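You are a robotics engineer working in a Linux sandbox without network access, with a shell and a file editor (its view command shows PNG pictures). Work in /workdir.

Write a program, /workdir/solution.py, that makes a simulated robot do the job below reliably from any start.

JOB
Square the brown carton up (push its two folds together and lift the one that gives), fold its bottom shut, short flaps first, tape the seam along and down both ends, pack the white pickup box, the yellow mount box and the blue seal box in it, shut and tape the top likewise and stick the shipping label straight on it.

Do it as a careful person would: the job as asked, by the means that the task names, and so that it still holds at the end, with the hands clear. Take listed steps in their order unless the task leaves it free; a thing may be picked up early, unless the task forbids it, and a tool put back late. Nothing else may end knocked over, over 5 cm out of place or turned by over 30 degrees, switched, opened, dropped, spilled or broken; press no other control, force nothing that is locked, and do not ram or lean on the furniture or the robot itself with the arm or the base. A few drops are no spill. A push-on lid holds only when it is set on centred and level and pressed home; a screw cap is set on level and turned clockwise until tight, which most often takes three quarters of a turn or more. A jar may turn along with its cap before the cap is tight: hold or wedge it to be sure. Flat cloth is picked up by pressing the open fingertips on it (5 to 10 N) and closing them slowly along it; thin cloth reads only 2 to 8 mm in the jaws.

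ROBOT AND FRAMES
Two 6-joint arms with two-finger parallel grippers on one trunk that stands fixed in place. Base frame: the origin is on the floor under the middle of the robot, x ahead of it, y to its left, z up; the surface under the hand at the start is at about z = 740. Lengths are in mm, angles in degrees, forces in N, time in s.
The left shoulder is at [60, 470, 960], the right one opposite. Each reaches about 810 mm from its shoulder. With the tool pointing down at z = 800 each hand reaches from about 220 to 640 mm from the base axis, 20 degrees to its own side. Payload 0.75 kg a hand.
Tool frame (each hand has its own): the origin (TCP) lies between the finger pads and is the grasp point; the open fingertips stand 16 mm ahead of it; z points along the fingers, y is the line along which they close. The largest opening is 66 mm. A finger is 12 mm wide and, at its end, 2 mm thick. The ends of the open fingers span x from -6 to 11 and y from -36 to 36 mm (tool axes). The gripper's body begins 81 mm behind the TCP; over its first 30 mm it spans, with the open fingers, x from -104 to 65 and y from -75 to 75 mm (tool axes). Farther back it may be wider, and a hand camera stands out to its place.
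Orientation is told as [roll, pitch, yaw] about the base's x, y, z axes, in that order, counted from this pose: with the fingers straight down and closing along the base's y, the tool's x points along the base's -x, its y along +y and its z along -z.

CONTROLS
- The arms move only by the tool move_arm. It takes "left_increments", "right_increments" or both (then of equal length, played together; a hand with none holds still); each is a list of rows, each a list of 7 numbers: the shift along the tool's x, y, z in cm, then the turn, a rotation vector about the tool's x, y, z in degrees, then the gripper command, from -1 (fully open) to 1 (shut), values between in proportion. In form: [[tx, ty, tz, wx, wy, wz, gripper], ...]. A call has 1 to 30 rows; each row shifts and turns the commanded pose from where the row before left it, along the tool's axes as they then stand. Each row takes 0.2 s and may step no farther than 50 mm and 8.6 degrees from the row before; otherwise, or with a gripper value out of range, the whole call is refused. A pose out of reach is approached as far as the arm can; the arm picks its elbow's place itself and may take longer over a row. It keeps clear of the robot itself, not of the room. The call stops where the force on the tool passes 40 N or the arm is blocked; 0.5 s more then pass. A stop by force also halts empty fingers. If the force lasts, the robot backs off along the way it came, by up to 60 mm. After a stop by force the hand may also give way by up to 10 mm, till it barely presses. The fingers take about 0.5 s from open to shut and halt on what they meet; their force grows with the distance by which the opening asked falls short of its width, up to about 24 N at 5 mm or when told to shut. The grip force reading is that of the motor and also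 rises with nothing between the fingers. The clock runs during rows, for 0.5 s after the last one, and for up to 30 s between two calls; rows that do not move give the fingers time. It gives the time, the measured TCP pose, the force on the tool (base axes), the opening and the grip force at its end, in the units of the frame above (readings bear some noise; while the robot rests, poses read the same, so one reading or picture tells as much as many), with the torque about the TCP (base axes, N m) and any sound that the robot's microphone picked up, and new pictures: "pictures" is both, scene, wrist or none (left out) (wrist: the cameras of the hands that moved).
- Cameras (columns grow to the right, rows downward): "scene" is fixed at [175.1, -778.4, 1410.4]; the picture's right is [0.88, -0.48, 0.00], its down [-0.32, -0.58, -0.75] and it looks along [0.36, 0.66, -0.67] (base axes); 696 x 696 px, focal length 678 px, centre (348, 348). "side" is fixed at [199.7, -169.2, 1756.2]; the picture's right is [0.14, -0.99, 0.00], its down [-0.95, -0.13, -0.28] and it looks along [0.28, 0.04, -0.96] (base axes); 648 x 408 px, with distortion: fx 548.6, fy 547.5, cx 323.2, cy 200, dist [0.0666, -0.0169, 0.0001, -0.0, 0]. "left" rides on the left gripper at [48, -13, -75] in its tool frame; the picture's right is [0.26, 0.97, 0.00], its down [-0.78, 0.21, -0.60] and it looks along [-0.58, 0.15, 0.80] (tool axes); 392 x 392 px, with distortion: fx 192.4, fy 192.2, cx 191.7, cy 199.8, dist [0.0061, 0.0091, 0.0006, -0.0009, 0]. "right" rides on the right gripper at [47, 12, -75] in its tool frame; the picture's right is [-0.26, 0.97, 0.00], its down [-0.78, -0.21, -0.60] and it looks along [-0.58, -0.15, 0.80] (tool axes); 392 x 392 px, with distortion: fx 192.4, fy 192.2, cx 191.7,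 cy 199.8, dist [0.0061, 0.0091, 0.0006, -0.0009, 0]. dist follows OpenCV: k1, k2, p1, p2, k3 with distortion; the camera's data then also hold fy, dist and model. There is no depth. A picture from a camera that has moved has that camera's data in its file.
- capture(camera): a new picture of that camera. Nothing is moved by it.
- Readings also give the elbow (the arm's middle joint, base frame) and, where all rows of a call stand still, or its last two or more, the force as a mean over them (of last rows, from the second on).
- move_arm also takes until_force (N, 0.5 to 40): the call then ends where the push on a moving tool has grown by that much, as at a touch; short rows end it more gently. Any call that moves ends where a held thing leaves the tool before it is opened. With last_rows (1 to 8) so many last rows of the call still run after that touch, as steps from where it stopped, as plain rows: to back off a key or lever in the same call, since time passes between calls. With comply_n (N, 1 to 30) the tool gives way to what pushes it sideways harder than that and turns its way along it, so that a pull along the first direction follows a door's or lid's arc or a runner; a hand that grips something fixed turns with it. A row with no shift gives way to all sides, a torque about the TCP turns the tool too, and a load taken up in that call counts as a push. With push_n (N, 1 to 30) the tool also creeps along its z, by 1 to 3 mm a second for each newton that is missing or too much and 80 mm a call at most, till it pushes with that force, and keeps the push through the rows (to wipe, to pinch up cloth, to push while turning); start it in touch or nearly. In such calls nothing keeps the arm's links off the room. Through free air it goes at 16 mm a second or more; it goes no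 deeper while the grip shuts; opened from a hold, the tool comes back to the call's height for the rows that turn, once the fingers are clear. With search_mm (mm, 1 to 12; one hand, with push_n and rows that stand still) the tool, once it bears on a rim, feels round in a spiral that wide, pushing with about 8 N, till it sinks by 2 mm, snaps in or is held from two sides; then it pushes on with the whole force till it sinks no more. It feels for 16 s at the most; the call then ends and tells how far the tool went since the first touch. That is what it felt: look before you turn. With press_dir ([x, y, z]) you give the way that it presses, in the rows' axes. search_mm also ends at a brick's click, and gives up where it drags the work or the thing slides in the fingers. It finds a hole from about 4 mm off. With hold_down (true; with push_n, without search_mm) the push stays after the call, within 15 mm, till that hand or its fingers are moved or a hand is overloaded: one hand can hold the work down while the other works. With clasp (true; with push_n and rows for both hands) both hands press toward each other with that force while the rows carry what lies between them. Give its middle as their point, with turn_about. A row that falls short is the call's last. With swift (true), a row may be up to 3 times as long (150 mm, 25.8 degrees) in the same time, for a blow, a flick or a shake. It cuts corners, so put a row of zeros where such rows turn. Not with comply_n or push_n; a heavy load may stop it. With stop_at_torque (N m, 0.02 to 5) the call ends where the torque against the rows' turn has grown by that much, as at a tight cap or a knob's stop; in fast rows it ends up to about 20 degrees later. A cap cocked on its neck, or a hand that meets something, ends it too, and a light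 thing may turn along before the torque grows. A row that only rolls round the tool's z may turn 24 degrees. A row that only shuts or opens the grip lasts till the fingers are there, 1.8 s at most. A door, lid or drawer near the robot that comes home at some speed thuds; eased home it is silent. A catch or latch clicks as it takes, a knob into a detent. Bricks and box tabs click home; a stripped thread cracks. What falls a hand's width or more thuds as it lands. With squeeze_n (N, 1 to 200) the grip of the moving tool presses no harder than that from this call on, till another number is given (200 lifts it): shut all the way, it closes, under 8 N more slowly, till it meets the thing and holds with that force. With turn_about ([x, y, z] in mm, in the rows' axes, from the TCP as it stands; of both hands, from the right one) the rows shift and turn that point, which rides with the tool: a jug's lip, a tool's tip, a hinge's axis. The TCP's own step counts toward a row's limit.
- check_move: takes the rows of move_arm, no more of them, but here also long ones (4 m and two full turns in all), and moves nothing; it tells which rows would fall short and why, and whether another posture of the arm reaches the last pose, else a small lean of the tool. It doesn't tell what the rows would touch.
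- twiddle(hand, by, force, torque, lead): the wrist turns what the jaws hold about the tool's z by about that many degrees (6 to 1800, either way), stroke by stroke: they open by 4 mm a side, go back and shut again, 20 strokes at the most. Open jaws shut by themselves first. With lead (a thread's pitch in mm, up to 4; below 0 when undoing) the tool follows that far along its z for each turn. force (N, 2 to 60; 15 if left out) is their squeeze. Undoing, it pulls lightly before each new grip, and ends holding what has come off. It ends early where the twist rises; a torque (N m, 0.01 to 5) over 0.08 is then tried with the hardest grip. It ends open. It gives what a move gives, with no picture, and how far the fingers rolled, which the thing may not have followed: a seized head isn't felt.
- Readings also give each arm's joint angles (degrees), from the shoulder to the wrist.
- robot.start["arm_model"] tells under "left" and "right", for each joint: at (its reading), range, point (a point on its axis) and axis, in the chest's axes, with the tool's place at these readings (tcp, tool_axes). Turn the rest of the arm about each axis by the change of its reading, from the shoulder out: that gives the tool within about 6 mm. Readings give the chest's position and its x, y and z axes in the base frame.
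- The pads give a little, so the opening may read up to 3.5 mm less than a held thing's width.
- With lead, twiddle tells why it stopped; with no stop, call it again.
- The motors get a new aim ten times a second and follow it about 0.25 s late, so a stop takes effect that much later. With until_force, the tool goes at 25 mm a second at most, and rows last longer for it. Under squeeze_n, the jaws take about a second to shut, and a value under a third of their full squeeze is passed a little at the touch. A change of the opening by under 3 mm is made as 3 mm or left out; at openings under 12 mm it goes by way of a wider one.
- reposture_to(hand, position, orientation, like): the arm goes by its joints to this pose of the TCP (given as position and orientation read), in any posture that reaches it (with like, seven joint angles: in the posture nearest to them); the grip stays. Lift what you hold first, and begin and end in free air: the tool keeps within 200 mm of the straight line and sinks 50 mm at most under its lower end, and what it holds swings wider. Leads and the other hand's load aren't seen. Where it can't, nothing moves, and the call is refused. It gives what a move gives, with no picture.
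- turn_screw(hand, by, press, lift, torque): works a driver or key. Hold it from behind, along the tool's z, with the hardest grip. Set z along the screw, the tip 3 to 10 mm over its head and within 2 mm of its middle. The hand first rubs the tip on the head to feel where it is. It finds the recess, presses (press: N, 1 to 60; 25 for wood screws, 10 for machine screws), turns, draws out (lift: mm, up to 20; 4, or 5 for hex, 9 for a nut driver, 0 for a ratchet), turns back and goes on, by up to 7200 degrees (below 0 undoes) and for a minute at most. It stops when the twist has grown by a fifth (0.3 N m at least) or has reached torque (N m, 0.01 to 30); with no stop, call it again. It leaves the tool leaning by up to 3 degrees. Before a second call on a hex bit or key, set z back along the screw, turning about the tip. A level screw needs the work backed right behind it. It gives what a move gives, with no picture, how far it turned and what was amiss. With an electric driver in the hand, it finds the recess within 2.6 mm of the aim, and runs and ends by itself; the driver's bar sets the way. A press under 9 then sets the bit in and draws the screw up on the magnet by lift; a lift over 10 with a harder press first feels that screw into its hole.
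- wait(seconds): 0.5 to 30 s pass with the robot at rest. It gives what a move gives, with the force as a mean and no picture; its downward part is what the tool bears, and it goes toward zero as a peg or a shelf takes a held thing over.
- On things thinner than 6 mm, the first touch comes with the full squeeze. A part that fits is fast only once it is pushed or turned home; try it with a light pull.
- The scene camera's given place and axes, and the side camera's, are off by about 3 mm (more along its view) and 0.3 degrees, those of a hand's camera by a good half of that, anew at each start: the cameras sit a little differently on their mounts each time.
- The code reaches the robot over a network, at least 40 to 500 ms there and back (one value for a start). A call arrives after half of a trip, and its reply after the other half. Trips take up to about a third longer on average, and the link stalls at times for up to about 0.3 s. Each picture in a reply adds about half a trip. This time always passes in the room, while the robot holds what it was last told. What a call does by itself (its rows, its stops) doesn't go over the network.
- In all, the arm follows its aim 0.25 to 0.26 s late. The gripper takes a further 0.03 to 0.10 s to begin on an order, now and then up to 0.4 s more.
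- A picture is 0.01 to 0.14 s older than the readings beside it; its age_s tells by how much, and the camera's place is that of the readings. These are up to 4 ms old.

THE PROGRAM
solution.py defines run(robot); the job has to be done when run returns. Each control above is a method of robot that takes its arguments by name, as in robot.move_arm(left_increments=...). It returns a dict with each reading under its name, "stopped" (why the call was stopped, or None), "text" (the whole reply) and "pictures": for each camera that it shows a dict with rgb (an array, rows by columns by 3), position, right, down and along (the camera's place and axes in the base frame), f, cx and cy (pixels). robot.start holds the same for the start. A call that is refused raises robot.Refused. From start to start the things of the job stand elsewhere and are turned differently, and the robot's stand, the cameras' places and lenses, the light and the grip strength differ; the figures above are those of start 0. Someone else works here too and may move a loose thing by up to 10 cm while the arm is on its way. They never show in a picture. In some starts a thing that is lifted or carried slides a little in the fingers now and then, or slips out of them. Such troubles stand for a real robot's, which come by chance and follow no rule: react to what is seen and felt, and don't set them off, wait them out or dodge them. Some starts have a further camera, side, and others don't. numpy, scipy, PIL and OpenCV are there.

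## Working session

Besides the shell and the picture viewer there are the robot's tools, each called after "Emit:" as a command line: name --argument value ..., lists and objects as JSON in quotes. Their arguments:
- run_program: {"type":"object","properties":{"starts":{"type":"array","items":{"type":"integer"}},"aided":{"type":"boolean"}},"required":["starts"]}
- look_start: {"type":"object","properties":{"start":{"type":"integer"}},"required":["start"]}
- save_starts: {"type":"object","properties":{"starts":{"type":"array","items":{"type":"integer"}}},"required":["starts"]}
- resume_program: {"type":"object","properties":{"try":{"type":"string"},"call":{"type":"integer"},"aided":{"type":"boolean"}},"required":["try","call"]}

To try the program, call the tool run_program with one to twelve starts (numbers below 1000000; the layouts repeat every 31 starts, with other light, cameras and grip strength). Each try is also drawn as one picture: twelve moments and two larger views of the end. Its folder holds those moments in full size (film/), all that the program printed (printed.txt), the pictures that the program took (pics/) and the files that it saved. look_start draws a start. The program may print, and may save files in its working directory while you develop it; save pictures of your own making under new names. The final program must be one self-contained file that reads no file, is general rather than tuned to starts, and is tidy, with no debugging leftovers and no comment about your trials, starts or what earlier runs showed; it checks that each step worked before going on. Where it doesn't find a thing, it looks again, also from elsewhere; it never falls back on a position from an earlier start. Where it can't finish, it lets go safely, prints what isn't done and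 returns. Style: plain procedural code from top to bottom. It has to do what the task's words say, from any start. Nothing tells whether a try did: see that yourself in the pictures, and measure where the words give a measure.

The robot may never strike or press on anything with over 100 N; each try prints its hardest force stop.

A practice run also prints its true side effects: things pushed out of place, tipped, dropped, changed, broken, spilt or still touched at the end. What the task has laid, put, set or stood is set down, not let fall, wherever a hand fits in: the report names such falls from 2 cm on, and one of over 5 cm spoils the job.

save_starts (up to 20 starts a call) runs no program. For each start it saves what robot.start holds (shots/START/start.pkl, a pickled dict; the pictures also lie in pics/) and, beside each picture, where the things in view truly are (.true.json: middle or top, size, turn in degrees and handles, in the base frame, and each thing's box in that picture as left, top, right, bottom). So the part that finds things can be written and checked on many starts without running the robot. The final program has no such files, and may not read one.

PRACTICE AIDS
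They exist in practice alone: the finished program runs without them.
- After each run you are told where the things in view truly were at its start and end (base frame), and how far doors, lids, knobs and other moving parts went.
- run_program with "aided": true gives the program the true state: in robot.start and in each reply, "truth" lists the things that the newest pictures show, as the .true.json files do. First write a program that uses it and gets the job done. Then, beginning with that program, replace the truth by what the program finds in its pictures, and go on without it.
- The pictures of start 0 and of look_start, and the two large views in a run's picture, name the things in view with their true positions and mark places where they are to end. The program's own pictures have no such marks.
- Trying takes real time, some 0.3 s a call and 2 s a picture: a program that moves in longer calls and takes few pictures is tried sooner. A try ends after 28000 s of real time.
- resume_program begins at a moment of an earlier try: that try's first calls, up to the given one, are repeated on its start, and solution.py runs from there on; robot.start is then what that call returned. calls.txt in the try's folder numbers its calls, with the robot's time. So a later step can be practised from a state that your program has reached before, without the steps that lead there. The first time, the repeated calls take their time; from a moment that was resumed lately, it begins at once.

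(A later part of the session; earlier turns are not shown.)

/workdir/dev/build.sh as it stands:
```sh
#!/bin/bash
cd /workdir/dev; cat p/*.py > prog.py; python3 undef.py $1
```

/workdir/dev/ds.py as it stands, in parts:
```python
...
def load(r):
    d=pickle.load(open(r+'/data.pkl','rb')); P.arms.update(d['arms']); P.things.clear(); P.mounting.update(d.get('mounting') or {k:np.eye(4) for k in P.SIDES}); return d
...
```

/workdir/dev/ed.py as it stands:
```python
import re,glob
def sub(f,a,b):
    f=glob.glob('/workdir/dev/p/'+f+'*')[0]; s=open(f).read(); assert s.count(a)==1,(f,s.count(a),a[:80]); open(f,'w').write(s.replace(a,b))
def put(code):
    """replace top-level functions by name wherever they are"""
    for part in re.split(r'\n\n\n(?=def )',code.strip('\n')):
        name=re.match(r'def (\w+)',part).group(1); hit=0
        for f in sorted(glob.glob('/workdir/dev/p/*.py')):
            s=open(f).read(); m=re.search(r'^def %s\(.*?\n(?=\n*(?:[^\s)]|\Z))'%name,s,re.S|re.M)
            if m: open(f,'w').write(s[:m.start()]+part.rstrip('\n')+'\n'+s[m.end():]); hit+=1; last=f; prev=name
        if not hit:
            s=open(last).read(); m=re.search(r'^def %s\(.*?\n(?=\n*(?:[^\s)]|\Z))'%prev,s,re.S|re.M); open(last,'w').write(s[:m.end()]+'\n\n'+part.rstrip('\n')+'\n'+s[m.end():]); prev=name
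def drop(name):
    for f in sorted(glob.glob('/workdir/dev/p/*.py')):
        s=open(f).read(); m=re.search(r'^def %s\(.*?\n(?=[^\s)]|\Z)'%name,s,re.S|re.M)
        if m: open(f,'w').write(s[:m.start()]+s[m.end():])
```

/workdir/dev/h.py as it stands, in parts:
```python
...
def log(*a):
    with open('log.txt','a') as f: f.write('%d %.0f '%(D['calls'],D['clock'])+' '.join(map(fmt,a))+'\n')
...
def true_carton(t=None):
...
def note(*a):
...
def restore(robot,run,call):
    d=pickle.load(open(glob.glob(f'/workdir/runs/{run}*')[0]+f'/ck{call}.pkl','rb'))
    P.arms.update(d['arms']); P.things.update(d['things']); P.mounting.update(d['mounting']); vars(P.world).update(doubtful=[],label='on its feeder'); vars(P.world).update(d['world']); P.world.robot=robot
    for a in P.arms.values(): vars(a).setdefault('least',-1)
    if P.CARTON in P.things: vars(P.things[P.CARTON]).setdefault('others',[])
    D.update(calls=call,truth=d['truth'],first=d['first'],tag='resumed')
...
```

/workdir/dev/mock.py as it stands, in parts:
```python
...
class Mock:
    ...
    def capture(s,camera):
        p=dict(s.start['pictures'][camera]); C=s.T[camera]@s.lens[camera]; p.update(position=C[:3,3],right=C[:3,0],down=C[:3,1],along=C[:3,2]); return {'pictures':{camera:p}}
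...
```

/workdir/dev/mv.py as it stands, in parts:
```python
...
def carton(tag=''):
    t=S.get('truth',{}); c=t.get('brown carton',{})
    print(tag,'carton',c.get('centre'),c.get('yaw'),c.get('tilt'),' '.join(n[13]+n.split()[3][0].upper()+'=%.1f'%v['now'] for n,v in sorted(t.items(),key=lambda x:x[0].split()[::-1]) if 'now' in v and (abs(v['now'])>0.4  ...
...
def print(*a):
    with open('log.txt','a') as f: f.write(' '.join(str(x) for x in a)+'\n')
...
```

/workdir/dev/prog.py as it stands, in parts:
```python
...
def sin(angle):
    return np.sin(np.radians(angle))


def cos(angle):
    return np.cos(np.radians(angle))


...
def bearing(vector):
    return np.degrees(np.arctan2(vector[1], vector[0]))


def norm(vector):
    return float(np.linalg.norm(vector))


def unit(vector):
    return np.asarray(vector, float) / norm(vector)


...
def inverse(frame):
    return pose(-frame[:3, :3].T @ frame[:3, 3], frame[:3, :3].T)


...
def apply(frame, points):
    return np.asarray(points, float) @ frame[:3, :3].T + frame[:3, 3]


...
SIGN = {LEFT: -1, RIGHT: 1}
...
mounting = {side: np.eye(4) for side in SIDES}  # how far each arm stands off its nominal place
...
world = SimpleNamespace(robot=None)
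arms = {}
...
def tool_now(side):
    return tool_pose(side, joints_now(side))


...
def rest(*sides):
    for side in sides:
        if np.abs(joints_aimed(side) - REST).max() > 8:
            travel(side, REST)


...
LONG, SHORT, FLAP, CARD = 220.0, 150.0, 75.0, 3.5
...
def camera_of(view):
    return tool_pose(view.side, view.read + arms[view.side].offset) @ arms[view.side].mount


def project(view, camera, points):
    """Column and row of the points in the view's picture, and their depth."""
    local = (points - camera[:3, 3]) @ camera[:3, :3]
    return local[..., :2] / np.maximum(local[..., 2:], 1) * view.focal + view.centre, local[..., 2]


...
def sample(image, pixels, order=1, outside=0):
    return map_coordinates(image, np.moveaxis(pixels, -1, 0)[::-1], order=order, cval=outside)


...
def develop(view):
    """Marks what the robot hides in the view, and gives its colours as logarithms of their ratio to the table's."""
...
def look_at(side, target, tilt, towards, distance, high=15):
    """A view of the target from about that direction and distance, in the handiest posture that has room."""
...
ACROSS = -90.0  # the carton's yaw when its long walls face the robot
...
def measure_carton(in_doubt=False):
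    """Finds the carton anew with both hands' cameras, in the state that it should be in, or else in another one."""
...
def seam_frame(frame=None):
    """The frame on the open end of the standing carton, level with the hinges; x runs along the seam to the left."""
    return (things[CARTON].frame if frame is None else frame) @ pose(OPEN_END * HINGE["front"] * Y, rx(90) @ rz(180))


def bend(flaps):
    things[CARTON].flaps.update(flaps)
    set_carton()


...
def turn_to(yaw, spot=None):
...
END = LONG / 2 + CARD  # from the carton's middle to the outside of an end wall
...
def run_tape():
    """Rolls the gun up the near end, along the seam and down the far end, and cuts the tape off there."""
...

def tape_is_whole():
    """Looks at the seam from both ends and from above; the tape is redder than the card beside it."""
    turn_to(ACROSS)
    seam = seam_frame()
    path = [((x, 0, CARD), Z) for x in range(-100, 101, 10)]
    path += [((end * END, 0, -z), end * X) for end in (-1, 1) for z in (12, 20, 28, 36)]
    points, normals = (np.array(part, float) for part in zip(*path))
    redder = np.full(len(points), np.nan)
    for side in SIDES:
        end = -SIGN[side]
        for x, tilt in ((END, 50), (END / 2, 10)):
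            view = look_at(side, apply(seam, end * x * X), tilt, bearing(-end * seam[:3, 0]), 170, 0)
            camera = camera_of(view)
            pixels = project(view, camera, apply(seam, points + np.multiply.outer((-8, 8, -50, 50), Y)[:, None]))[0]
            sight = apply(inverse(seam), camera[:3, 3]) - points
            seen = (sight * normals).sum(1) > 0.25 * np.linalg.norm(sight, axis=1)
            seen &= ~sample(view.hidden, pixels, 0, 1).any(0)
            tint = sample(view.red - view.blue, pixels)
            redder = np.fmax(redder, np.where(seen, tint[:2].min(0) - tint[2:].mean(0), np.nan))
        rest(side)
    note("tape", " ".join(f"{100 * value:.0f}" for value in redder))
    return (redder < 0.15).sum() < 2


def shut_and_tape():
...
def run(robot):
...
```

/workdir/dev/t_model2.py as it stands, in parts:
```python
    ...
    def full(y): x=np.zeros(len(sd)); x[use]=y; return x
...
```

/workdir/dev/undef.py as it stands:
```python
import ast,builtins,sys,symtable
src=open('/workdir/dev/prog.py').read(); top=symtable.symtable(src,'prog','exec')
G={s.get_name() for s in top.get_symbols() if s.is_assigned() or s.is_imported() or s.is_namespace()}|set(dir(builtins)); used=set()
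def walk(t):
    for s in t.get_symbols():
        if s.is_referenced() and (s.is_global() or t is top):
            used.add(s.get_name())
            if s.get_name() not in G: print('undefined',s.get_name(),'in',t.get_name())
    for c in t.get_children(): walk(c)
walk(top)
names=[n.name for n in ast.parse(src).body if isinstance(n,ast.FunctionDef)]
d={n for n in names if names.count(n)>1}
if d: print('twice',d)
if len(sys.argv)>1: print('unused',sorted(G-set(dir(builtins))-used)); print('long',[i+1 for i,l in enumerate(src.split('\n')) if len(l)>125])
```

Emit:
resume_program --try "082_start10" --call 399 --aided true

```text
start 10: the program ran to its end; ended at 1122 s after 248 calls; force stops 0; side effects: none; picture: runs/083_start10/film.png
truly, at the start (base frame, mm): white pickup box middle [309.0, -508.0, 757.0], turned -71.0 degrees; brown carton inside top [344.0, -109.0, 818.0], turned -87.0 degrees; yellow mount box middle [366.0, 218.0, 760.0], turned 34.0 degrees; blue seal box middle [341.0, 96.0, 755.0], turned -35.0 degrees; shipping label middle [568.0, -398.0, 815.0], turned -95.0 degrees; brown carton left bottom flap middle [302.0, -76.0, 748.0], turned to 0.0 degrees (shut 90.0, open 0.0); brown carton left wall middle [387.0, -72.0, 748.0], turned to 2.0 degrees (shut 90.0, open 0.0); brown carton front bottom flap middle [300.0, -111.0, 742.0], turned to 0.0 degrees (shut 90.0, open 0.0); brown carton left top flap middle [471.0, -67.0, 748.0], turned to 0.0 degrees (shut 90.0, open 0.0); brown carton front top flap middle [477.0, -102.0, 742.0], turned to 0.0 degrees (shut 90.0, open 0.0); brown carton back wall middle [396.0, -256.0, 751.0], turned to 178.0 degrees (shut 90.0, open 0.0); brown carton back bottom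 flap middle [307.0, -261.0, 751.0], turned to 0.0 degrees (shut 90.0, open 0.0); brown carton back top flap middle [484.0, -252.0, 751.0], turned to 0.0 degrees (shut 90.0, open 0.0); label feeder middle [594.0, -400.0, 777.0], turned -95.0 degrees; red tape gun middle [549.0, 230.0, 769.0], turned -78.0 degrees
truly, at the end (base frame, mm): brown carton middle [305.0, 4.0, 866.0], turned -91.0 degrees; white pickup box middle [309.0, -508.0, 757.0], turned -71.0 degrees; brown carton inside top [381.0, 2.0, 911.0], turned -91.0 degrees; yellow mount box middle [366.0, 336.0, 760.0], turned 34.0 degrees; blue seal box middle [287.0, 398.0, 755.0], turned -34.0 degrees; shipping label middle [568.0, -398.0, 815.0], turned -95.0 degrees
truly, parts that move: brown carton left bottom flap turns from 90 (shut) to 0 (open) degrees: 0 at the start, -0.1 to 100.8 on the way, 90 at the end; brown carton left wall turns from 90 (shut) to 0 (open) degrees: 2 at the start, 2 to 135 on the way, 88.2 at the end; brown carton front bottom flap turns from 90 (shut) to 0 (open) degrees: 0 at the start, -3.5 to 90.3 on the way, 90.3 at the end; brown carton left top flap turns from 90 (shut) to 0 (open) degrees: 0 at the start, 0 to 2.8 on the way, 1.4 at the end; brown carton front top flap turns from 90 (shut) to 0 (open) degrees: 0 at the start, -1 to 12.2 on the way, 1 at the end; brown carton back wall turns from 90 (shut) to 0 (open) degrees: 178 at the start, 45 to 178 on the way, 91.8 at the end; brown carton back bottom flap turns from 90 (shut) to 0 (open) degrees: 0 at the start, 0 to 90.3 on the way, 90.3 at the end; brown carton back top flap turns from 90 (shut) to 0 (open) degrees: 0 at the start, -3.8 to 3.5 on the way, 1.1 at the end
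```

```bash
cd /workdir; W=200 dev/l 083 'tape|SAY|ERROR|STOP|carton|True|False|short' 30; X0=-110 python3 dev/tapef.py 083 2>&1 | head -60
```

```text
== 083_start10
399 682 >> run_tape
456 779 brown carton [373 1 -134 89] 1.12 true [375 -6 -135] z866 sk88 bB90 fB90 lB90 rB90 bT2
457 779 scene brown carton true  sk87 
457 779 >> tape_is_whole
480 832 brown carton [379 7 -90 87] 1.11 true [381 -0 -91] z866 sk88 bB90 fB90 lB90 rB90
481 832 scene brown carton true  sk87 
497 858 tape 44 44 48 53 53 55 55 56 54 20 19 16 11 8 9 13 1 0 33 40 48 39 43 42 45 nan nan 59 59
498 858 scene tape true  sk87 
498 858 False
498 858 >> hold_shut_carton
521 910 brown carton [375 5 -136 88] 1.14 true [377 -2 -136] z866 sk88 bB90 fB90 lB90 rB90
522 910 scene brown carton true  sk87 
529 922 >> run_tape
529 922 >> pick tape gun left
533 926 tape gun [560 299 -77] 0.86 0.95 135 err [-4 7 1]
539 933 tape gun [561 300 -77] 0.69 0.87 121 err [-3 8 1]
604 1043 brown carton [373 4 -135 90] 1.13 true [373 -4 -136] z866 sk88 bB90 fB90 lB90 rB90
605 1043 scene brown carton true  sk87 
605 1043 >> tape_is_whole
629 1096 brown carton [379 6 -90 87] 1.11 true [381 -0 -92] z866 sk88 bB90 fB90 lB90 rB90
630 1096 scene brown carton true  sk87 
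646 1122 tape 45 44 49 51 52 52 54 54 53 20 17 16 12 9 8 11 4 5 32 39 46 42 46 42 42 nan 59 59 59
647 1122 scene tape true  sk87 
647 1122 False
083_start10
 pass 400
  414 [-108 -3 20] l-2 F[0 1 -2] o21.8 
  415 [-98 3 17] l-0 F[-0 -0 1] o21.7 
  416 [-102 0 15] l0 F[1 -3 -14] o21.7 rip
  417 [-89 1 15] l1 F[2 -0 -13] o21.7 rip
  420 [-13 -3 14] l4 F[0 -3 -13] o21.7 rip, rip
  421 [42 -1 14] l10 F[0 -2 -13] o21.7 rip, rip
  422 [99 0 14] l13 F[0 6 -10] o21.7 rip
  427 [88 -0 14] l29 F[-0 -0 -3] o21.7 rip
  428 [89 2 15] l60 F[1 -0 -4] o21.7 
  429 [129 3 -5] l58 F[-1 -0 -1] o21.7 rip
  430 [125 -4 2] l64 F[-0 1 0] o21.7 
  431 [124 -3 3] l66 F[-6 1 -3] o21.7 
  432 [123 2 -11] l65 F[-6 1 -2] o21.8 rip
  433 [121 -0 -22] l66 F[-7 -2 -2] o21.8 
  434 [121 -1 -52] l66 F[-7 1 -1] o21.8 rip
  435 [118 -1 -52] l38 F[-6 2 -6] o22.3 
  436 [158 4 -56] l35 F[-0 0 -1] o22.3 
  437 [181 0 39] l35 F[0 -0 0] o22.3 snap
Traceback (most recent call last):
  File "/workdir/dev/tapef.py", line 11, in <module>
    if S is None: S=P.seam_frame(pickle.load(open(f'{dd}/ck{c-1}.pkl','rb'))['things'][P.CARTON].frame); print(' pass',c)
                                             ~~~~^^^^^^^^^^^^^^^^^^^^^^^^^^
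FileNotFoundError: [Errno 2] No such file or directory: '/workdir/runs/083_start10/ck543.pkl'
```

```bash
cd /workdir; cat dev/views.py; python3 - <<'E'
import pickle,numpy as np,cv2
d=pickle.load(open('/workdir/runs/083_start10/data.pkl','rb'))
vs=[v for v in d['views'] if 482<=v.call<=497]
print([(v.call,v.side) for v in vs])
cv2.imwrite('/tmp/a.png',cv2.resize(np.hstack([v.rgb[...,::-1] for v in vs]),None,fx=.8,fy=.8,interpolation=cv2.INTER_AREA))
E
```

```text
import sys,pickle,glob,numpy as np,cv2
sys.path.insert(0,'/workdir/dev'); import prog as P
d=pickle.load(open(glob.glob(f'/workdir/runs/{sys.argv[1]}*')[0]+'/data.pkl','rb'))
V=[v for v in d['views'] if any(abs(v.call-int(c))<=0 for c in sys.argv[2:])] if len(sys.argv)>2 else []
print([(v.call,v.side[0],v.tag[:6]) for v in d['views']])
if V:
    n=min(3,len(V)); s=1500//max(n,2); w=np.zeros((s*((len(V)+n-1)//n),s*n,3),np.uint8)
    for i,v in enumerate(V): w[s*(i//n):s*(i//n+1),s*(i%n):s*(i%n+1)]=cv2.resize(v.rgb[...,::-1],(s,s),interpolation=cv2.INTER_CUBIC)
    cv2.imwrite('/tmp/a.png',w)
[(484, 'left'), (487, 'left'), (492, 'right'), (495, 'right')]
```

View /tmp/a.png

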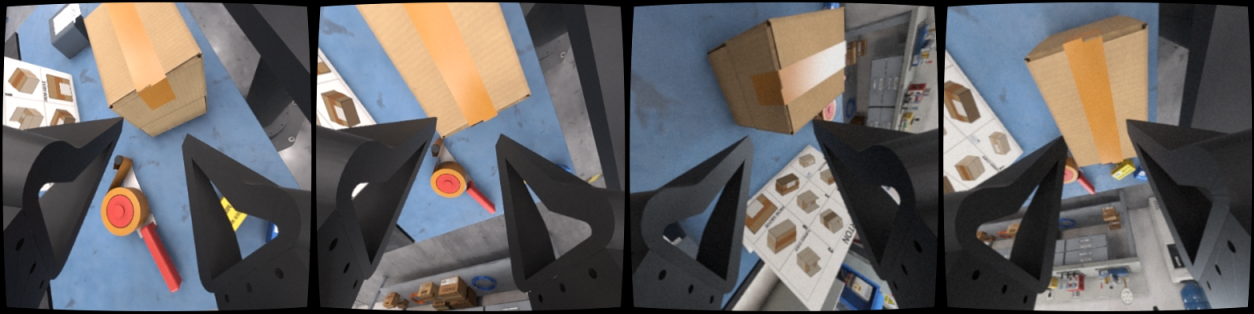

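```bash
cd /workdir; cat > /tmp/t.py <<'E'
import glob,sys,pickle,numpy as np,cv2
sys.path.insert(0,'/workdir/dev'); import prog as P
from prog import *
def prof(run,calls):
    d=pickle.load(open(f'/workdir/runs/{run}/data.pkl','rb')); P.arms.update(d['arms']); P.mounting.update(d['mounting'])
    for v in d['views']:
        if not any(a<=v.call<=b for a,b in calls) or v.carton is None: continue
        view=P.develop(v); seam=P.seam_frame(v.carton.frame); camera=P.camera_of(v)
        path = [((-END, 0, -z), -X) for z in (36,28,20,12)]+[((x, 0, CARD), Z) for x in range(-100, 101, 10)]+[((END, 0, -z), X) for z in (12, 20, 28, 36)]
        points, normals = (np.array(part, float) for part in zip(*path))
        pixels = project(view, camera, apply(seam, points + np.multiply.outer((-9, 9, -44, 44), Y)[:, None]))[0]
        sight = apply(inverse(seam), camera[:3, 3]) - points
        seen = (sight * normals).sum(1) > 0.25 * np.linalg.norm(sight, axis=1)
        seen &= ~sample(view.hidden, pixels, 0, 1).any(0)
        t=np.array([sample(c,pixels) for c in (view.red,view.green,view.blue)])
        df=t[:,:2]-t[:,2:]
        m=np.linalg.norm(df,axis=0).min(0)
        print(run[9:],v.call,v.side[0],' '.join('%2.0f'%(100*x) if s else ' .' for x,s in zip(m,seen)))
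prof('083_start10',[(484,495)]);prof('082_start10',[(470,478),(492,500)]);prof('082_start21',[(598,606)]);prof('082_start0',[(480,486)]);prof('082_start7',[(430,440)])
E
python3 /tmp/t.py
```

```text
10 484 l  .  .  .  .  .  .  .  .  .  .  .  . 15 13 10  8  6  5  5  6  6  6  8  9  7 57 57 57 56
10 487 l  .  .  .  .  .  .  .  .  .  .  .  . 18 16 14 11  8  8  8  9 12 19 25 33 43  .  .  .  .
10 492 r 41 41 48 48 16 23 28 37 39 47 51 55 65 64 70 74 75 77 79 76 75 78 80 77 59  .  .  .  .
10 495 r  .  .  .  . 41 39 44 51 51 50 52 49 51  .  .  .  .  .  .  .  .  .  .  .  .  .  .  .  .
10 471 r  . 48 50 47 48 42 38 34 25 21 14  9 14 12 22 26 28 32  2  2  2  3  0  1  3  .  .  .  .
10 476 l  .  .  .  . 28 32 29 29 34 38 40 39 45 45 49 49 53 54 44  3  4  2  1  1  1  6  2 20  .
10 497 r  3  1  3  1  1  5  5  7  1  1  4  2  1  2  1  4  1  1  4  1  1  2  0  2  3  .  .  .  .
21 600 l  .  .  .  .  .  .  .  .  .  .  .  .  . 42 44 47 51 52 55 59 20  2  1  .  .  .  .  .  .
21 605 r  .  . 47 50 38 32 22 13  8  7 12 16 19 24 28 31 33 35 38 40  9  1  1  2  0  .  .  .  .
0 480 r  .  . 45 46 39 33 23 15  8  7 14 16 22 27 32 34 37 43 42 44 48 50 51 14 18  .  .  .  .
0 485 l  .  .  .  . 15 14 12 16 25 32 39 45 47 53 55 56 60 59 60 59 59 59 60 57  3  3  1  .  .
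7 433 l  .  .  .  .  .  .  .  .  .  .  .  .  .  . 23 25 34 39 45 50 51 54 54  .  .  .  .  .  .
7 438 r  .  .  1  2 43 41 34 22 12 11 18 28 40 49 60 62 66 73 70 74 80 80 78 71  1  .  .  .  .
```

```bash
cd /workdir; sed -i "s#if S is None: S=P.seam_frame(pickle.load(open(f'{dd}/ck{c-1}.pkl','rb'))#if S is None: S=P.seam_frame(pickle.load(open(f'{dd}/ck{max(k for k in map(lambda p:int(p.split(chr(47))[-1][2:-4]),glob.glob(dd+chr(47)+\"ck*\")) if k<c)}.pkl','rb'))#" dev/tapef.py; python3 dev/tapef.py 082_start7 2>&1 | head -9; grep roller runs/082_start7/log.txt | sed -n 5,14p | cut -c1-90; python3 - <<'E'
import pickle,numpy as np,cv2
d=pickle.load(open('/workdir/runs/082_start7/data.pkl','rb'))
vs=[v for v in d['views'] if 438<=v.call<=465]
print([(v.call,v.side) for v in vs])
cv2.imwrite('/tmp/a.png',np.hstack([v.rgb[:250,:,::-1] for v in vs]))
E
```

```text
/082_start7
 pass 363
  374 [-118 -4 -54] l-2 F[5 1 -3] o22.2 
  375 [-111 0 -34] l-2 F[5 2 -0] o22.8 
  376 [-110 -1 -8] l-2 F[4 1 -1] o22.8 
  377 [-110 -0 17] l-2 F[1 2 -2] o21.8 
  378 [-95 2 20] l-1 F[0 0 -2] o21.8 
  379 [-96 -1 16] l0 F[1 -2 -15] o21.8 rip
  382 [-11 -2 17] l18 F[1 1 -11] o21.8 rip, rip, rip
369 720 roller [-160 115 -40] [-159 114 -40] [-2 -0 -1] 
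370 722 roller [-160 0 -30] [-160 2 -26] [-3 -2 -4] 
371 723 roller [-140 0 -58] [-141 -1 -68] [-2 -1 5] 
372 724 roller [-140 0 -58] [-139 2 -64] [-3 -2 9] 
373 725 roller [-140 0 -58] [-141 -1 -58] [-2 -2 9] 
374 727 roller [-126 0 -58] [-118 -4 -54] [-2 1 6] 
375 728 roller [-118 0 -30] [-111 0 -34] [-2 1 9] 
376 730 roller [-118 0 -8] [-110 -1 -8] [-2 2 9] 
377 732 roller [-118 0 16] [-110 -0 17] [-2 2 8] 
378 733 roller [-94 0 18] [-95 2 20] [-1 0 8] 
[(438, 'right'), (461, 'right')]
```

View /tmp/a.png

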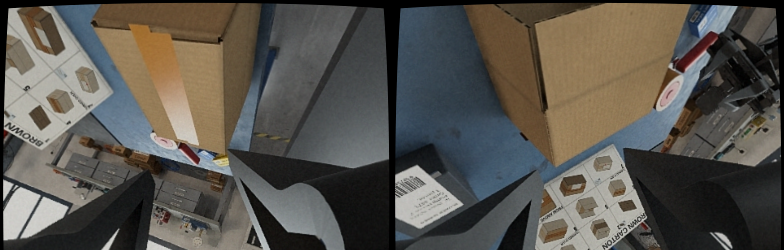

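```bash
cd /workdir; python3 dev/tapef.py 082 083 2>&1 | awk '/start|pass/{if($1=="pass"){n=0; printf "\n%s: ", s} else s=$1; next} n<3{gsub(/\[|\]/," "); printf "x%s z%s F%s %s %s | ", $2,$4,$7,$10,substr($11 $12,1,8); n++}'; echo; python3 - <<'E'
import pickle,glob
for dd in sorted(glob.glob('/workdir/runs/082*')):
    d=pickle.load(open(dd+'/data.pkl','rb'))
    g=[r['left_gripper_force'] for c,n,t,r,s in d['log'] if t=='run_tape' and 'left_gripper_force' in r]
    print(dd[-7:], g[:1], end='; ')
E
```

```text
/082_start3: x-124 z-55 F5 o21.7  | x-120 z-34 F5 o22.0 rip | x-120 z-10 F6 o22.0 rip | 
/082_start0: x-117 z-54 F4 o22.2  | x-112 z-32 F4 o22.6  | x-110 z-9 F5 o22.6 rip | 
/082_start0: x-116 z-67 F4 o22.4  | x-109 z-36 F4 o22.8 rip | x-108 z-9 F4 o22.9 rip | 
082_start21: x-123 z-57 F5 o22.0  | x-119 z-33 F5 o22.0 rip | x-119 z-9 F6 o22.0 rip | 
082_start16: x-124 z-55 F5 o21.8  | x-121 z-33 F6 o22.0 rip | x-121 z-8 F5 o22.0 rip | 
082_start16: x-121 z-66 F5 o22.0 rip | x-119 z-34 F5 o22.0 rip,snap | x-118 z-10 F4 o22.0 rip | 
082_start24: x-122 z-56 F4 o21.8  | x-120 z-32 F4 o21.8 rip | x-119 z-9 F6 o21.8 rip | 
082_start24: x-119 z-54 F5 o22.1 rip | x-117 z-32 F5 o22.1 snap,rip | x-116 z-8 F5 o22.1 rip | 
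082_start10: x-125 z-55 F5 o21.8  | x-123 z-32 F5 o21.8 rip | x-121 z-7 F5 o21.8 rip | 
082_start10: x-123 z-65 F5 o21.7 rip | x-121 z-35 F5 o21.8 snap,rip | x-120 z-10 F7 o21.8 rip | 
/082_start7: x-118 z-54 F5 o22.2  | x-111 z-34 F5 o22.8  | x-110 z-8 F4 o22.8  | 
083_start10: x-121 z-49 F6 o21.8 rip | x-119 z-32 F6 o22.0 rip | x-119 z-9 F5 o22.0 rip | 
083_start10: x-121 z-50 F6 o21.8  | x-119 z-33 F6 o22.0 rip | x-119 z-9 F6 o22.0 rip | 
_start0 [24.4]; start10 [33.1]; start12 []; start16 [32.7]; start21 [31.5]; start24 [33.4]; _start3 [33.6]; _start7 [22.8]; 
```

```bash
cd /workdir; X0=-60 python3 dev/tapef.py 082 2>&1 | awk '/start|pass/{if($1=="pass"){n=0; printf "\n%s: ", substr(s,length(s)-1)} else s=$1; next} n<4{gsub(/\[|\]/," "); printf "x%s y%s z%s %s F%s,%s,%s %s %s | ", $2,$3,$4,$5,$7,$8,$9,$10,substr($11 $12 $13,1,11); n++}'; echo; grep -h -E "tape gun|roller" shots/0/pics/*.true.json | head -3; python3 - <<'E'
import pickle
d=pickle.load(open('/workdir/runs/082_start7/data.pkl','rb'))
for k,t in d['truth'].items():
    if 'tape' in k: print(t)
E
```

```text
t3: x-20 y-5 z16 l18 F2,3,-11 o21.7 rip,rip | x37 y2 z7 l38 F-0,-6,-13 o22.6 rip,rip | x88 y5 z-4 l52 F1,-4,-10 o23.2  | x116 y2 z-7 l60 F1,-1,-4 o23.6  | 
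t0: x-9 y-5 z15 l18 F1,3,-9 o21.9 rip,rip | x46 y4 z3 l37 F1,-2,-9 o23.4 rip | x98 y5 z-6 l51 F1,-2,-8 o24.2 rip | x124 y2 z-9 l60 F0,1,-3 o24.2 rip | 
t0: x-10 y-3 z12 l17 F-0,-11,-14 o21.9 rip,rip | x45 y6 z-0 l37 F1,-6,-10 o23.4 rip | x97 y4 z-7 l50 F1,-2,-7 o24.0 rip,rip | x123 y2 z-10 l60 F0,-1,-3 o24.0 rip | 
21: x-15 y-3 z15 l18 F1,0,-11 o21.7 rip,rip | x37 y0 z9 l38 F1,-4,-12 o22.4 rip,rip | x89 y5 z-4 l52 F1,-2,-9 o23.8 rip | x118 y3 z-7 l61 F1,-1,-4 o23.8  | 
16: x-18 y-2 z17 l18 F3,8,-9 o21.8 rip,rip | x40 y2 z9 l37 F-0,-5,-12 o22.2 rip,rip,rip | x90 y4 z-1 l51 F0,-2,-9 o23.0 rip,rip | x116 y3 z-4 l60 F0,-2,-4 o23.2 rip | 
16: x-16 y-3 z14 l18 F1,0,-12 o21.8 rip,rip | x38 y3 z5 l38 F1,-2,-11 o22.5 rip,rip | x94 y4 z-4 l51 F1,-1,-8 o23.2 rip,rip | x119 y3 z-7 l60 F-0,-1,-3 o23.2 rip | 
24: x-18 y-4 z13 l18 F2,5,-10 o21.6 rip,rip | x40 y1 z5 l38 F1,0,-10 o22.7 rip,rip | x91 y5 z-3 l52 F1,-1,-9 o23.2 rip,rip | x115 y3 z-6 l61 F1,1,-4 o23.2 rip | 
24: x-17 y-3 z12 l18 F2,4,-10 o21.6 rip,rip | x39 y3 z3 l38 F1,-1,-10 o22.4 rip,rip | x93 y5 z-5 l51 F1,0,-8 o23.2 rip,rip | x120 y3 z-8 l61 F0,0,-3 o23.2 rip | 
10: x-19 y-4 z14 l18 F2,3,-12 o21.7 rip,rip,rip | x36 y1 z6 l38 F-0,-3,-13 o22.5 rip,rip | x88 y5 z-1 l52 F0,-4,-10 o23.1  | x113 y1 z-4 l61 F0,-0,-4 o23.2  | 
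10: x-17 y-2 z12 l18 F0,-3,-15 o21.7 rip,rip | x34 y3 z5 l38 F0,-5,-12 o22.5 rip,rip | x89 y4 z-3 l52 F1,-1,-9 o23.0 rip | x117 y2 z-6 l61 F0,1,-4 o23.1 rip | 
t7: x-11 y-2 z17 l18 F1,1,-11 o21.8 rip,rip,rip | x50 y3 z3 l36 F0,-1,-9 o23.7 rip,rip | x93 y5 z-4 l51 F1,-0,-8 o23.9 rip | x122 y4 z-9 l60 F0,2,-3 o24.1 rip | 
{"time_s": 0.0, "things": [{"name": "brown carton", "centre": [502.0, -70.0, 742.0], "size": [220.0, 101.0, 4.0], "yaw": -75.0, "tilt": 0, "foot_top_z": [740.0, 743.0], "box": [56, 124, 157, 175]}, {"name": "white pickup box", "centre": [441.0, -453.0, 757.0], "size": [110.0, 40.0, 34.0], "yaw": 178.0, "tilt": 0, "foot_top_z": [740.0, 774.0]}, {"name": "brown carton inside", "top": [458.0, -81.0, 818.0], "size": [208.0, 138.0], "yaw": -75.0}, {"name": "yellow mount box", "centre": [413.0, 248.0, 760.0], "size": [85.0, 46.0, 40.0], "yaw": -18.0, "tilt": 0, "foot_top_z": [740.0, 780.0], "box": [244, 120, 302, 175]}, {"name": "blue seal box", "centre": [373.0, 132.0, 755.0], "size": [56.0, 56.0, 30.0], "yaw": -160.0, "tilt": 0, "foot_top_z": [740.0, 770.0], "box": [199, 88, 237, 134]}, {"name": "shipping label", "centre": [555.0, -451.0, 815.0], "size": [76.0, 114.0, 0.0], "yaw": -97.0, "tilt": 0, "foot_top_z": [814.0, 816.0]}, {"name": "brown carton left bottom flap", "centre": [410.0, -58.0, 748.0], "handles": [[388.0, -88.0, 749.0]], "moves": "turns", "axis": [0.25, -0.97, 0.03], "pivot": [447.0, -48.0, 748.0], "now": 0.0, "shut_open": [90.0, 0.0], "box": [35, 75, 147, 132]}, {"name": "brown carton left wall", "centre": [493.0, -36.0, 748.0], "moves": "turns", "axis": [-0.97, -0.25, 0.0], "pivot": [512.0, -109.0, 749.0], "now": 2.0, "shut_open": [90.0, 0.0], "box": [59, 127, 157, 176]}, {"name": "brown carton front bottom flap", "centre": [416.0, -93.0, 742.0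], "handles": [[378.0, -66.0, 742.0]], "moves": "turns", "axis": [-0.25, 0.97, 0.0], "pivot": [453.0, -83.0, 742.0], "now": 0.0, "shut_open": [90.0, 0.0], "box": [-13, 70, 147, 128]}, {"name": "brown carton back bottom flap", "centre": [453.0, -238.0, 751.0], "handles": [[434.0, -280.0, 751.0]], "moves": "turns", "axis": [0.25, -0.97, 0.0], "pivot": [490.0, -228.0, 751.0], "now": 0.0, "shut_open": [90.0, 0.0], "box": [-13, 74, 56, 132]}, {"name": "brown carton right bottom flap", "centre": [466.0, -271.0, 744.0], "handles": [[431.0, -255.0, 744.0]], "moves": "turns", "axis": [-0.25, 0.97, -0.03], "pivot": [503.0, -261.0, 744.0], "now": -0.0, "shut_open": [90.0, 0.0]}, {"name": "brown carton left top flap", "centre": [575.0, -15.0, 748.0], "handles": [[604.0, -7.0, 748.0]], "moves": "turns", "axis": [-0.25, 0.97, -0.03], "pivot": [538.0, -24.0, 748.0], "now": 0.0, "shut_open": [90.0, 0.0], "box": [100, 175, 159, 206]}, {"name": "brown carton front top flap", "centre": [587.0, -48.0, 742.0], "handles": [[616.0, -40.0, 742.0]], "moves": "turns", "axis": [0.25, -0.97, 0.0], "pivot": [551.0, -57.0, 742.0], "now": 0.0, "shut_open": [90.0, 0.0]}, {"name": "brown carton back wall", "centre": [539.0, -215.0, 751.0], "moves": "turns", "axis": [-0.97, -0.25, 0.0], "pivot": [567.0, -322.0, 749.0], "now": 178.0, "shut_open": [90.0, 0.0], "box": [-11, 128, 62, 140]}, {"name": "red tape gun", "centre": [615.0, 232.0, 769.0], "size": [307.0, 125.0, 58.0], "yaw": -83.0, "tilt": 0, "foot_top_z": [740.0, 798.0], "handles": [[585.0, 322.0, 769.0]], "box": [162, 196, 290, 249]}, {"name": "brown carton right wall", "centre": [548.0, -249.0, 744.0], "moves": "turns", "axis": [-0.97, -0.25, 0.0], "pivot": [529.0, -177.0, 743.0], "now": 2.0, "shut_open": [90.0, 0.0]}]}
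{"time_s": 0.0, "things": [{"name": "brown carton", "centre": [502.0, -70.0, 742.0], "size": [220.0, 101.0, 4.0], "yaw": -75.0, "tilt": 0, "foot_top_z": [740.0, 743.0]}, {"name": "white pickup box", "centre": [441.0, -453.0, 757.0], "size": [110.0, 40.0, 34.0], "yaw": 178.0, "tilt": 0, "foot_top_z": [740.0, 774.0], "box": [95, 153, 137, 202]}, {"name": "brown carton inside", "top": [458.0, -81.0, 818.0], "size": [208.0, 138.0], "yaw": -75.0}, {"name": "yellow mount box", "centre": [413.0, 248.0, 760.0], "size": [85.0, 46.0, 40.0], "yaw": -18.0, "tilt": 0, "foot_top_z": [740.0, 780.0]}, {"name": "blue seal box", "centre": [373.0, 132.0, 755.0], "size": [56.0, 56.0, 30.0], "yaw": -160.0, "tilt": 0, "foot_top_z": [740.0, 770.0], "box": [390, 54, 396, 88]}, {"name": "shipping label", "centre": [555.0, -451.0, 815.0], "size": [76.0, 114.0, 0.0], "yaw": -97.0, "tilt": 0, "foot_top_z": [814.0, 816.0], "box": [121, 211, 155, 251]}, {"name": "brown carton left bottom flap", "centre": [410.0, -58.0, 748.0], "handles": [[388.0, -88.0, 749.0]], "moves": "turns", "axis": [0.25, -0.97, 0.03], "pivot": [447.0, -48.0, 748.0], "now": 0.0, "shut_open": [90.0, 0.0], "box": [255, 75, 339, 136]}, {"name": "brown carton left wall", "centre": [493.0, -36.0, 748.0], "moves": "turns", "axis": [-0.97, -0.25, 0.0], "pivot": [512.0, -109.0, 749.0], "now": 2.0, "shut_open": [90.0, 0.0], "box": [298, 114, 343, 138]}, {"name": "brown carton front bottom flap", "centre": [416.0, -93.0, 742.0], "handles": [[378.0, -66.0, 742.0]], "moves": "turns", "axis": [-0.25, 0.97, 0.0], "pivot": [453.0, -83.0, 742.0], "now": 0.0, "shut_open": [90.0, 0.0], "box": [222, 73, 332, 136]}, {"name": "brown carton back bottom flap", "centre": [453.0, -238.0, 751.0], "handles": [[434.0, -280.0, 751.0]], "moves": "turns", "axis":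 [0.25, -0.97, 0.0], "pivot": [490.0, -228.0, 751.0], "now": 0.0, "shut_open": [90.0, 0.0], "box": [162, 119, 258, 193]}, {"name": "brown carton right bottom flap", "centre": [466.0, -271.0, 744.0], "handles": [[431.0, -255.0, 744.0]], "moves": "turns", "axis": [-0.25, 0.97, -0.03], "pivot": [503.0, -261.0, 744.0], "now": -0.0, "shut_open": [90.0, 0.0]}, {"name": "brown carton left top flap", "centre": [575.0, -15.0, 748.0], "handles": [[604.0, -7.0, 748.0]], "moves": "turns", "axis": [-0.25, 0.97, -0.03], "pivot": [538.0, -24.0, 748.0], "now": 0.0, "shut_open": [90.0, 0.0]}, {"name": "brown carton front top flap", "centre": [587.0, -48.0, 742.0], "handles": [[616.0, -40.0, 742.0]], "moves": "turns", "axis": [0.25, -0.97, 0.0], "pivot": [551.0, -57.0, 742.0], "now": 0.0, "shut_open": [90.0, 0.0]}, {"name": "brown carton back wall", "centre": [539.0, -215.0, 751.0], "moves": "turns", "axis": [-0.97, -0.25, 0.0], "pivot": [567.0, -322.0, 749.0], "now": 178.0, "shut_open": [90.0, 0.0], "box": [178, 158, 270, 223]}, {"name": "red tape gun", "centre": [615.0, 232.0, 769.0], "size": [307.0, 125.0, 58.0], "yaw": -83.0, "tilt": 0, "foot_top_z": [740.0, 798.0], "handles": [[585.0, 322.0, 769.0]]}, {"name": "brown carton right wall", "centre": [548.0, -249.0, 744.0], "moves": "turns", "axis": [-0.97, -0.25, 0.0], "pivot": [529.0, -177.0, 743.0], "now": 2.0, "shut_open": [90.0, 0.0]}]}
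{"time_s": 0.0, "things": [{"name": "brown carton", "centre": [502.0, -70.0, 742.0], "size": [220.0, 101.0, 4.0], "yaw": -75.0, "tilt": 0, "foot_top_z": [740.0, 743.0]}, {"name": "white pickup box", "centre": [441.0, -453.0, 757.0], "size": [110.0, 40.0, 34.0], "yaw": 178.0, "tilt": 0, "foot_top_z": [740.0, 774.0], "box": [368, 502, 475, 586]}, {"name": "brown carton inside", "top": [458.0, -81.0, 818.0], "size": [208.0, 138.0], "yaw": -75.0}, {"name": "yellow mount box", "centre": [413.0, 248.0, 760.0], "size": [85.0, 46.0, 40.0], "yaw": -18.0, "tilt": 0, "foot_top_z": [740.0, 780.0], "box": [162, 221, 215, 258]}, {"name": "blue seal box", "centre": [373.0, 132.0, 755.0], "size": [56.0, 56.0, 30.0], "yaw": -160.0, "tilt": 0, "foot_top_z": [740.0, 770.0], "box": [163, 261, 214, 304]}, {"name": "shipping label", "centre": [555.0, -451.0, 815.0], "size": [76.0, 114.0, 0.0], "yaw": -97.0, "tilt": 0, "foot_top_z": [814.0, 816.0], "box": [449, 430, 576, 513]}, {"name": "brown carton left bottom flap", "centre": [410.0, -58.0, 748.0], "handles": [[388.0, -88.0, 749.0]], "moves": "turns", "axis": [0.25, -0.97, 0.03], "pivot": [447.0, -48.0, 748.0], "now": 0.0, "shut_open": [90.0, 0.0], "box": [206, 313, 307, 383]}, {"name": "brown carton left wall", "centre": [493.0, -36.0, 748.0], "moves": "turns", "axis": [-0.97, -0.25, 0.0], "pivot": [512.0, -109.0, 749.0], "now": 2.0, "shut_open": [90.0, 0.0], "box": [246, 287, 356, 357]}, {"name": "brown carton front bottom flap", "centre": [416.0, -93.0, 742.0], "handles": [[378.0, -66.0, 742.0]], "moves": "turns", "axis": [-0.25, 0.97, 0.0], "pivot": [453.0, -83.0, 742.0], "now": 0.0, "shut_open": [90.0, 0.0], "box": [204, 337, 305, 417]}, {"name": "brown carton back bottom flap", "centre": [453.0, -238.0, 751.0], "handles": [[434.0, -280.0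, 751.0]], "moves": "turns", "axis": [0.25, -0.97, 0.0], "pivot": [490.0, -228.0, 751.0], "now": 0.0, "shut_open": [90.0, 0.0], "box": [266, 360, 419, 479]}, {"name": "brown carton right bottom flap", "centre": [466.0, -271.0, 744.0], "handles": [[431.0, -255.0, 744.0]], "moves": "turns", "axis": [-0.25, 0.97, -0.03], "pivot": [503.0, -261.0, 744.0], "now": -0.0, "shut_open": [90.0, 0.0], "box": [301, 417, 419, 480]}, {"name": "brown carton left top flap", "centre": [575.0, -15.0, 748.0], "handles": [[604.0, -7.0, 748.0]], "moves": "turns", "axis": [-0.25, 0.97, -0.03], "pivot": [538.0, -24.0, 748.0], "now": 0.0, "shut_open": [90.0, 0.0], "box": [294, 269, 390, 328]}, {"name": "brown carton front top flap", "centre": [587.0, -48.0, 742.0], "handles": [[616.0, -40.0, 742.0]], "moves": "turns", "axis": [0.25, -0.97, 0.0], "pivot": [551.0, -57.0, 742.0], "now": 0.0, "shut_open": [90.0, 0.0], "box": [359, 308, 390, 328]}, {"name": "brown carton back wall", "centre": [539.0, -215.0, 751.0], "moves": "turns", "axis": [-0.97, -0.25, 0.0], "pivot": [567.0, -322.0, 749.0], "now": 178.0, "shut_open": [90.0, 0.0], "box": [306, 327, 473, 447]}, {"name": "red tape gun", "centre": [615.0, 232.0, 769.0], "size": [307.0, 125.0, 58.0], "yaw": -83.0, "tilt": 0, "foot_top_z": [740.0, 798.0], "handles": [[585.0, 322.0, 769.0]], "box": [268, 188, 342, 271]}, {"name": "brown carton right wall", "centre": [548.0, -249.0, 744.0], "moves": "turns", "axis": [-0.97, -0.25, 0.0], "pivot": [529.0, -177.0, 743.0], "now": 2.0, "shut_open": [90.0, 0.0], "box": [422, 409, 471, 448]}]}
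{'name': 'red tape gun', 'centre': [566.0, 394.0, 769.0], 'size': [307.0, 125.0, 58.0], 'yaw': -66.0, 'tilt': 0, 'foot_top_z': [740.0, 798.0], 'handles': [[512.0, 472.0, 769.0]]}
```

```bash
cd /workdir/dev; cat > /tmp/e.py <<'E'
from ed import *
put('''
def tape_is_whole():
    """Looks at the seam from both ends and from above; on both sides of it, tape differs in colour from the card."""
    turn_to(ACROSS)
    seam = seam_frame()
    path = [((x, 0, CARD), Z) for x in range(-100, 101, 10)]
    path += [((end * END, 0, -z), end * X) for end in (-1, 1) for z in (12, 20, 28, 36)]
    points, normals = (np.array(part, float) for part in zip(*path))
    contrast = np.full((2, len(points)), np.nan)
    for side in SIDES:
        end = -SIGN[side]
        for x, tilt in ((END, 50), (END / 3, 15)):
            view = look_at(side, apply(seam, end * x * X), tilt, bearing(-end * seam[:3, 0]), 170, 0)
            camera = camera_of(view)
            spots = points + np.multiply.outer([(-9, 9), (-44, 44)], Y)[:, :, None]
            pixels, sight = project(view, camera, apply(seam, spots))[0], apply(inverse(seam), camera[:3, 3]) - points
            seen = (sight * normals).sum(1) > 0.25 * np.linalg.norm(sight, axis=1)
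            tape, card = np.stack([sample(colour, pixels) for colour in (view.red, view.green, view.blue)], -1)
            seen = seen & ~sample(view.hidden, pixels, 0, 1).any(0)
            contrast = np.fmax(contrast, np.where(seen, np.linalg.norm(tape - card, axis=2), np.nan))
        rest(side)
    note("tape", " ".join(f"{100 * value:.0f}" for value in np.fmin(*contrast)))
    return (contrast < 0.1).any(0).sum() < 2
''')
E
PYTHONPATH=. python3 /tmp/e.py; ./build.sh; grep -n "def frame" -A14 lay.py | cut -c1-200; cat >> h.py <<'E'
def true_roller():
    """true roller place, lean and roll in the seam's frame (aided, takes a scene picture)"""
    r=P.world.robot.capture(camera='scene'); t={x['name']:x for x in r['truth']}; g=t.get('red tape gun')
    if not g: return ('unseen',)
    K=true_carton(t)[0]; S=P.seam_frame() ; c,h=P.apply(P.inverse(S),[g['centre'],g['handles'][0]])
    G=(P.inverse(S)@P.tool_now('left')@P.arms['left'].hold)[:3,:3]; C,H=np.array([0,0,29.]),np.array([-93,-20,29.])
    zt=P.unit(G[:,2]*(1,1,0))*P.sin(g['tilt'])+P.Z*P.cos(g['tilt'])
    R=Rot.align_vectors([P.unit(h-c),zt],[P.unit(H-C),P.Z],[5,1])[0].as_matrix()
    return 'TRUE',c+R@(P.ROLLER-C),'l%.0f'%P.bearing((-R[2,0],-R[0,0])),'tilt',g['tilt'],'o%.1f'%P.arms['left'].opening,'K',(P.apply(P.inverse(S),K[:3,3])[:2] if K is not None else '')
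def watch_roller():
    def n(*a):
        if a[0]=='roller': log('r',a[2],a[4][:9],*true_roller())
        else: note(*a)
    P.note=n
E
cat > ../solution.py <<'E'
import sys; sys.path.insert(0,'/workdir/dev')
from h import *
@guard
def run(robot):
    restore(robot,'082_start7',362); watch_roller()
    P.run_tape(); P.bend(dict.fromkeys(P.SHORT_FLAPS, 90.0)); P.put(P.LEFT,P.arms[P.LEFT].origin); P.measure_carton()
    log(P.tape_is_whole())
E
```

```text
13:def frame(T,name):
14-    t=T.get(NAMES[name])
15-    if not t: return None
16-    F=P.on_table(*t['centre'][:2],t['yaw']+90*(name==P.FEEDER))
17-    return F@P.pose([0,-96,0],P.rz(90)) if name==P.LEAFLET else F
18-if __name__=='__main__':
19-    L=pickle.load(open('layouts.pkl','rb')) if os.path.exists('layouts.pkl') else {}
20-    for r in sorted(glob.glob('/workdir/runs/*/data.pkl')):
21-        n=int(r.split('start')[1].split('/')[0].split('_')[0])%31
22-        if n in L and 'edge' in L[n]: continue
23-        d=pickle.load(open(r,'rb')); T=d.get('first') or (d['truth'] if '/06' in r else None)
24-        if T: L[n]=dict(T)
25-        if T and 'world' in d and 'table' in d['world']: L[n]['edge']=d['world']['table']
26-    pickle.dump(L,open('layouts.pkl','wb')); print(sorted(L),[n for n in range(31) if 'red tape gun' not in truth(n) or 'brown carton inside' not in truth(n)])
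```

Emit:
resume_program --try "082_start7" --call 362 --aided true

```text
start 7: the program ran to its end; ended at 906 s after 125 calls; force stops 0; side effects: none; picture: runs/084_start7/film.png
truly, at the start (base frame, mm): white pickup box middle [398.0, -383.0, 757.0], turned 113.0 degrees; brown carton inside top [415.0, 75.0, 818.0], turned -90.0 degrees; yellow mount box middle [371.0, 434.0, 760.0], turned 31.0 degrees; blue seal box middle [345.0, 225.0, 755.0], turned -74.0 degrees; shipping label middle [490.0, -300.0, 815.0], turned -90.0 degrees; brown carton back bottom flap middle [371.0, -75.0, 751.0], turned to 0.0 degrees (shut 90.0, open 0.0); brown carton right bottom flap middle [375.0, -110.0, 744.0], turned to -0.0 degrees (shut 90.0, open 0.0); brown carton back wall middle [460.0, -75.0, 751.0], turned to 178.0 degrees (shut 90.0, open 0.0); brown carton right wall middle [460.0, -110.0, 744.0], turned to 2.0 degrees (shut 90.0, open 0.0); brown carton left bottom flap middle [375.0, 110.0, 748.0], turned to 0.0 degrees (shut 90.0, open 0.0); brown carton left wall middle [460.0, 110.0, 748.0], turned to 2.0 degrees (shut 90.0, open 0.0); brown carton front bottom flap middle [371.0, 75.0, 742.0], turned to 0.0 degrees (shut 90.0, open 0.0); brown carton back top flap middle [549.0, -75.0, 751.0], turned to 0.0 degrees (shut 90.0, open 0.0); brown carton right top flap middle [545.0, -110.0, 744.0], turned to -0.0 degrees (shut 90.0, open 0.0); brown carton left top flap middle [545.0, 110.0, 748.0], turned to 0.0 degrees (shut 90.0, open 0.0); red tape gun middle [524.0, 381.0, 769.0], turned -80.0 degrees
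truly, at the end (base frame, mm): brown carton middle [298.0, 9.0, 866.0], turned -92.0 degrees; white pickup box middle [398.0, -383.0, 757.0], turned 113.0 degrees; brown carton inside top [375.0, 7.0, 911.0], turned -92.0 degrees; yellow mount box middle [363.0, 443.0, 760.0], turned 41.0 degrees; blue seal box middle [436.0, 441.0, 755.0], turned -40.0 degrees; shipping label middle [490.0, -300.0, 815.0], turned -90.0 degrees
truly, parts that move: brown carton back bottom flap turns from 90 (shut) to 0 (open) degrees: 0 at the start, 0 to 90.3 on the way, 90.3 at the end; brown carton right bottom flap turns from 90 (shut) to 0 (open) degrees: -0 at the start, -0.2 to 102.8 on the way, 90 at the end; brown carton back wall turns from 90 (shut) to 0 (open) degrees: 178 at the start, 45 to 178 on the way, 92.3 at the end; brown carton right wall turns from 90 (shut) to 0 (open) degrees: 2 at the start, 2 to 135 on the way, 87.7 at the end; brown carton left bottom flap turns from 90 (shut) to 0 (open) degrees: 0 at the start, -0.1 to 101.3 on the way, 90 at the end; brown carton left wall turns from 90 (shut) to 0 (open) degrees: 2 at the start, 2 to 135 on the way, 87.7 at the end; brown carton front bottom flap turns from 90 (shut) to 0 (open) degrees: 0 at the start, -3.5 to 90.3 on the way, 90.1 at the end; brown carton back top flap turns from 90 (shut) to 0 (open) degrees: 0 at the start, -2.8 to 3.4 on the way, 1.2 at the end
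```

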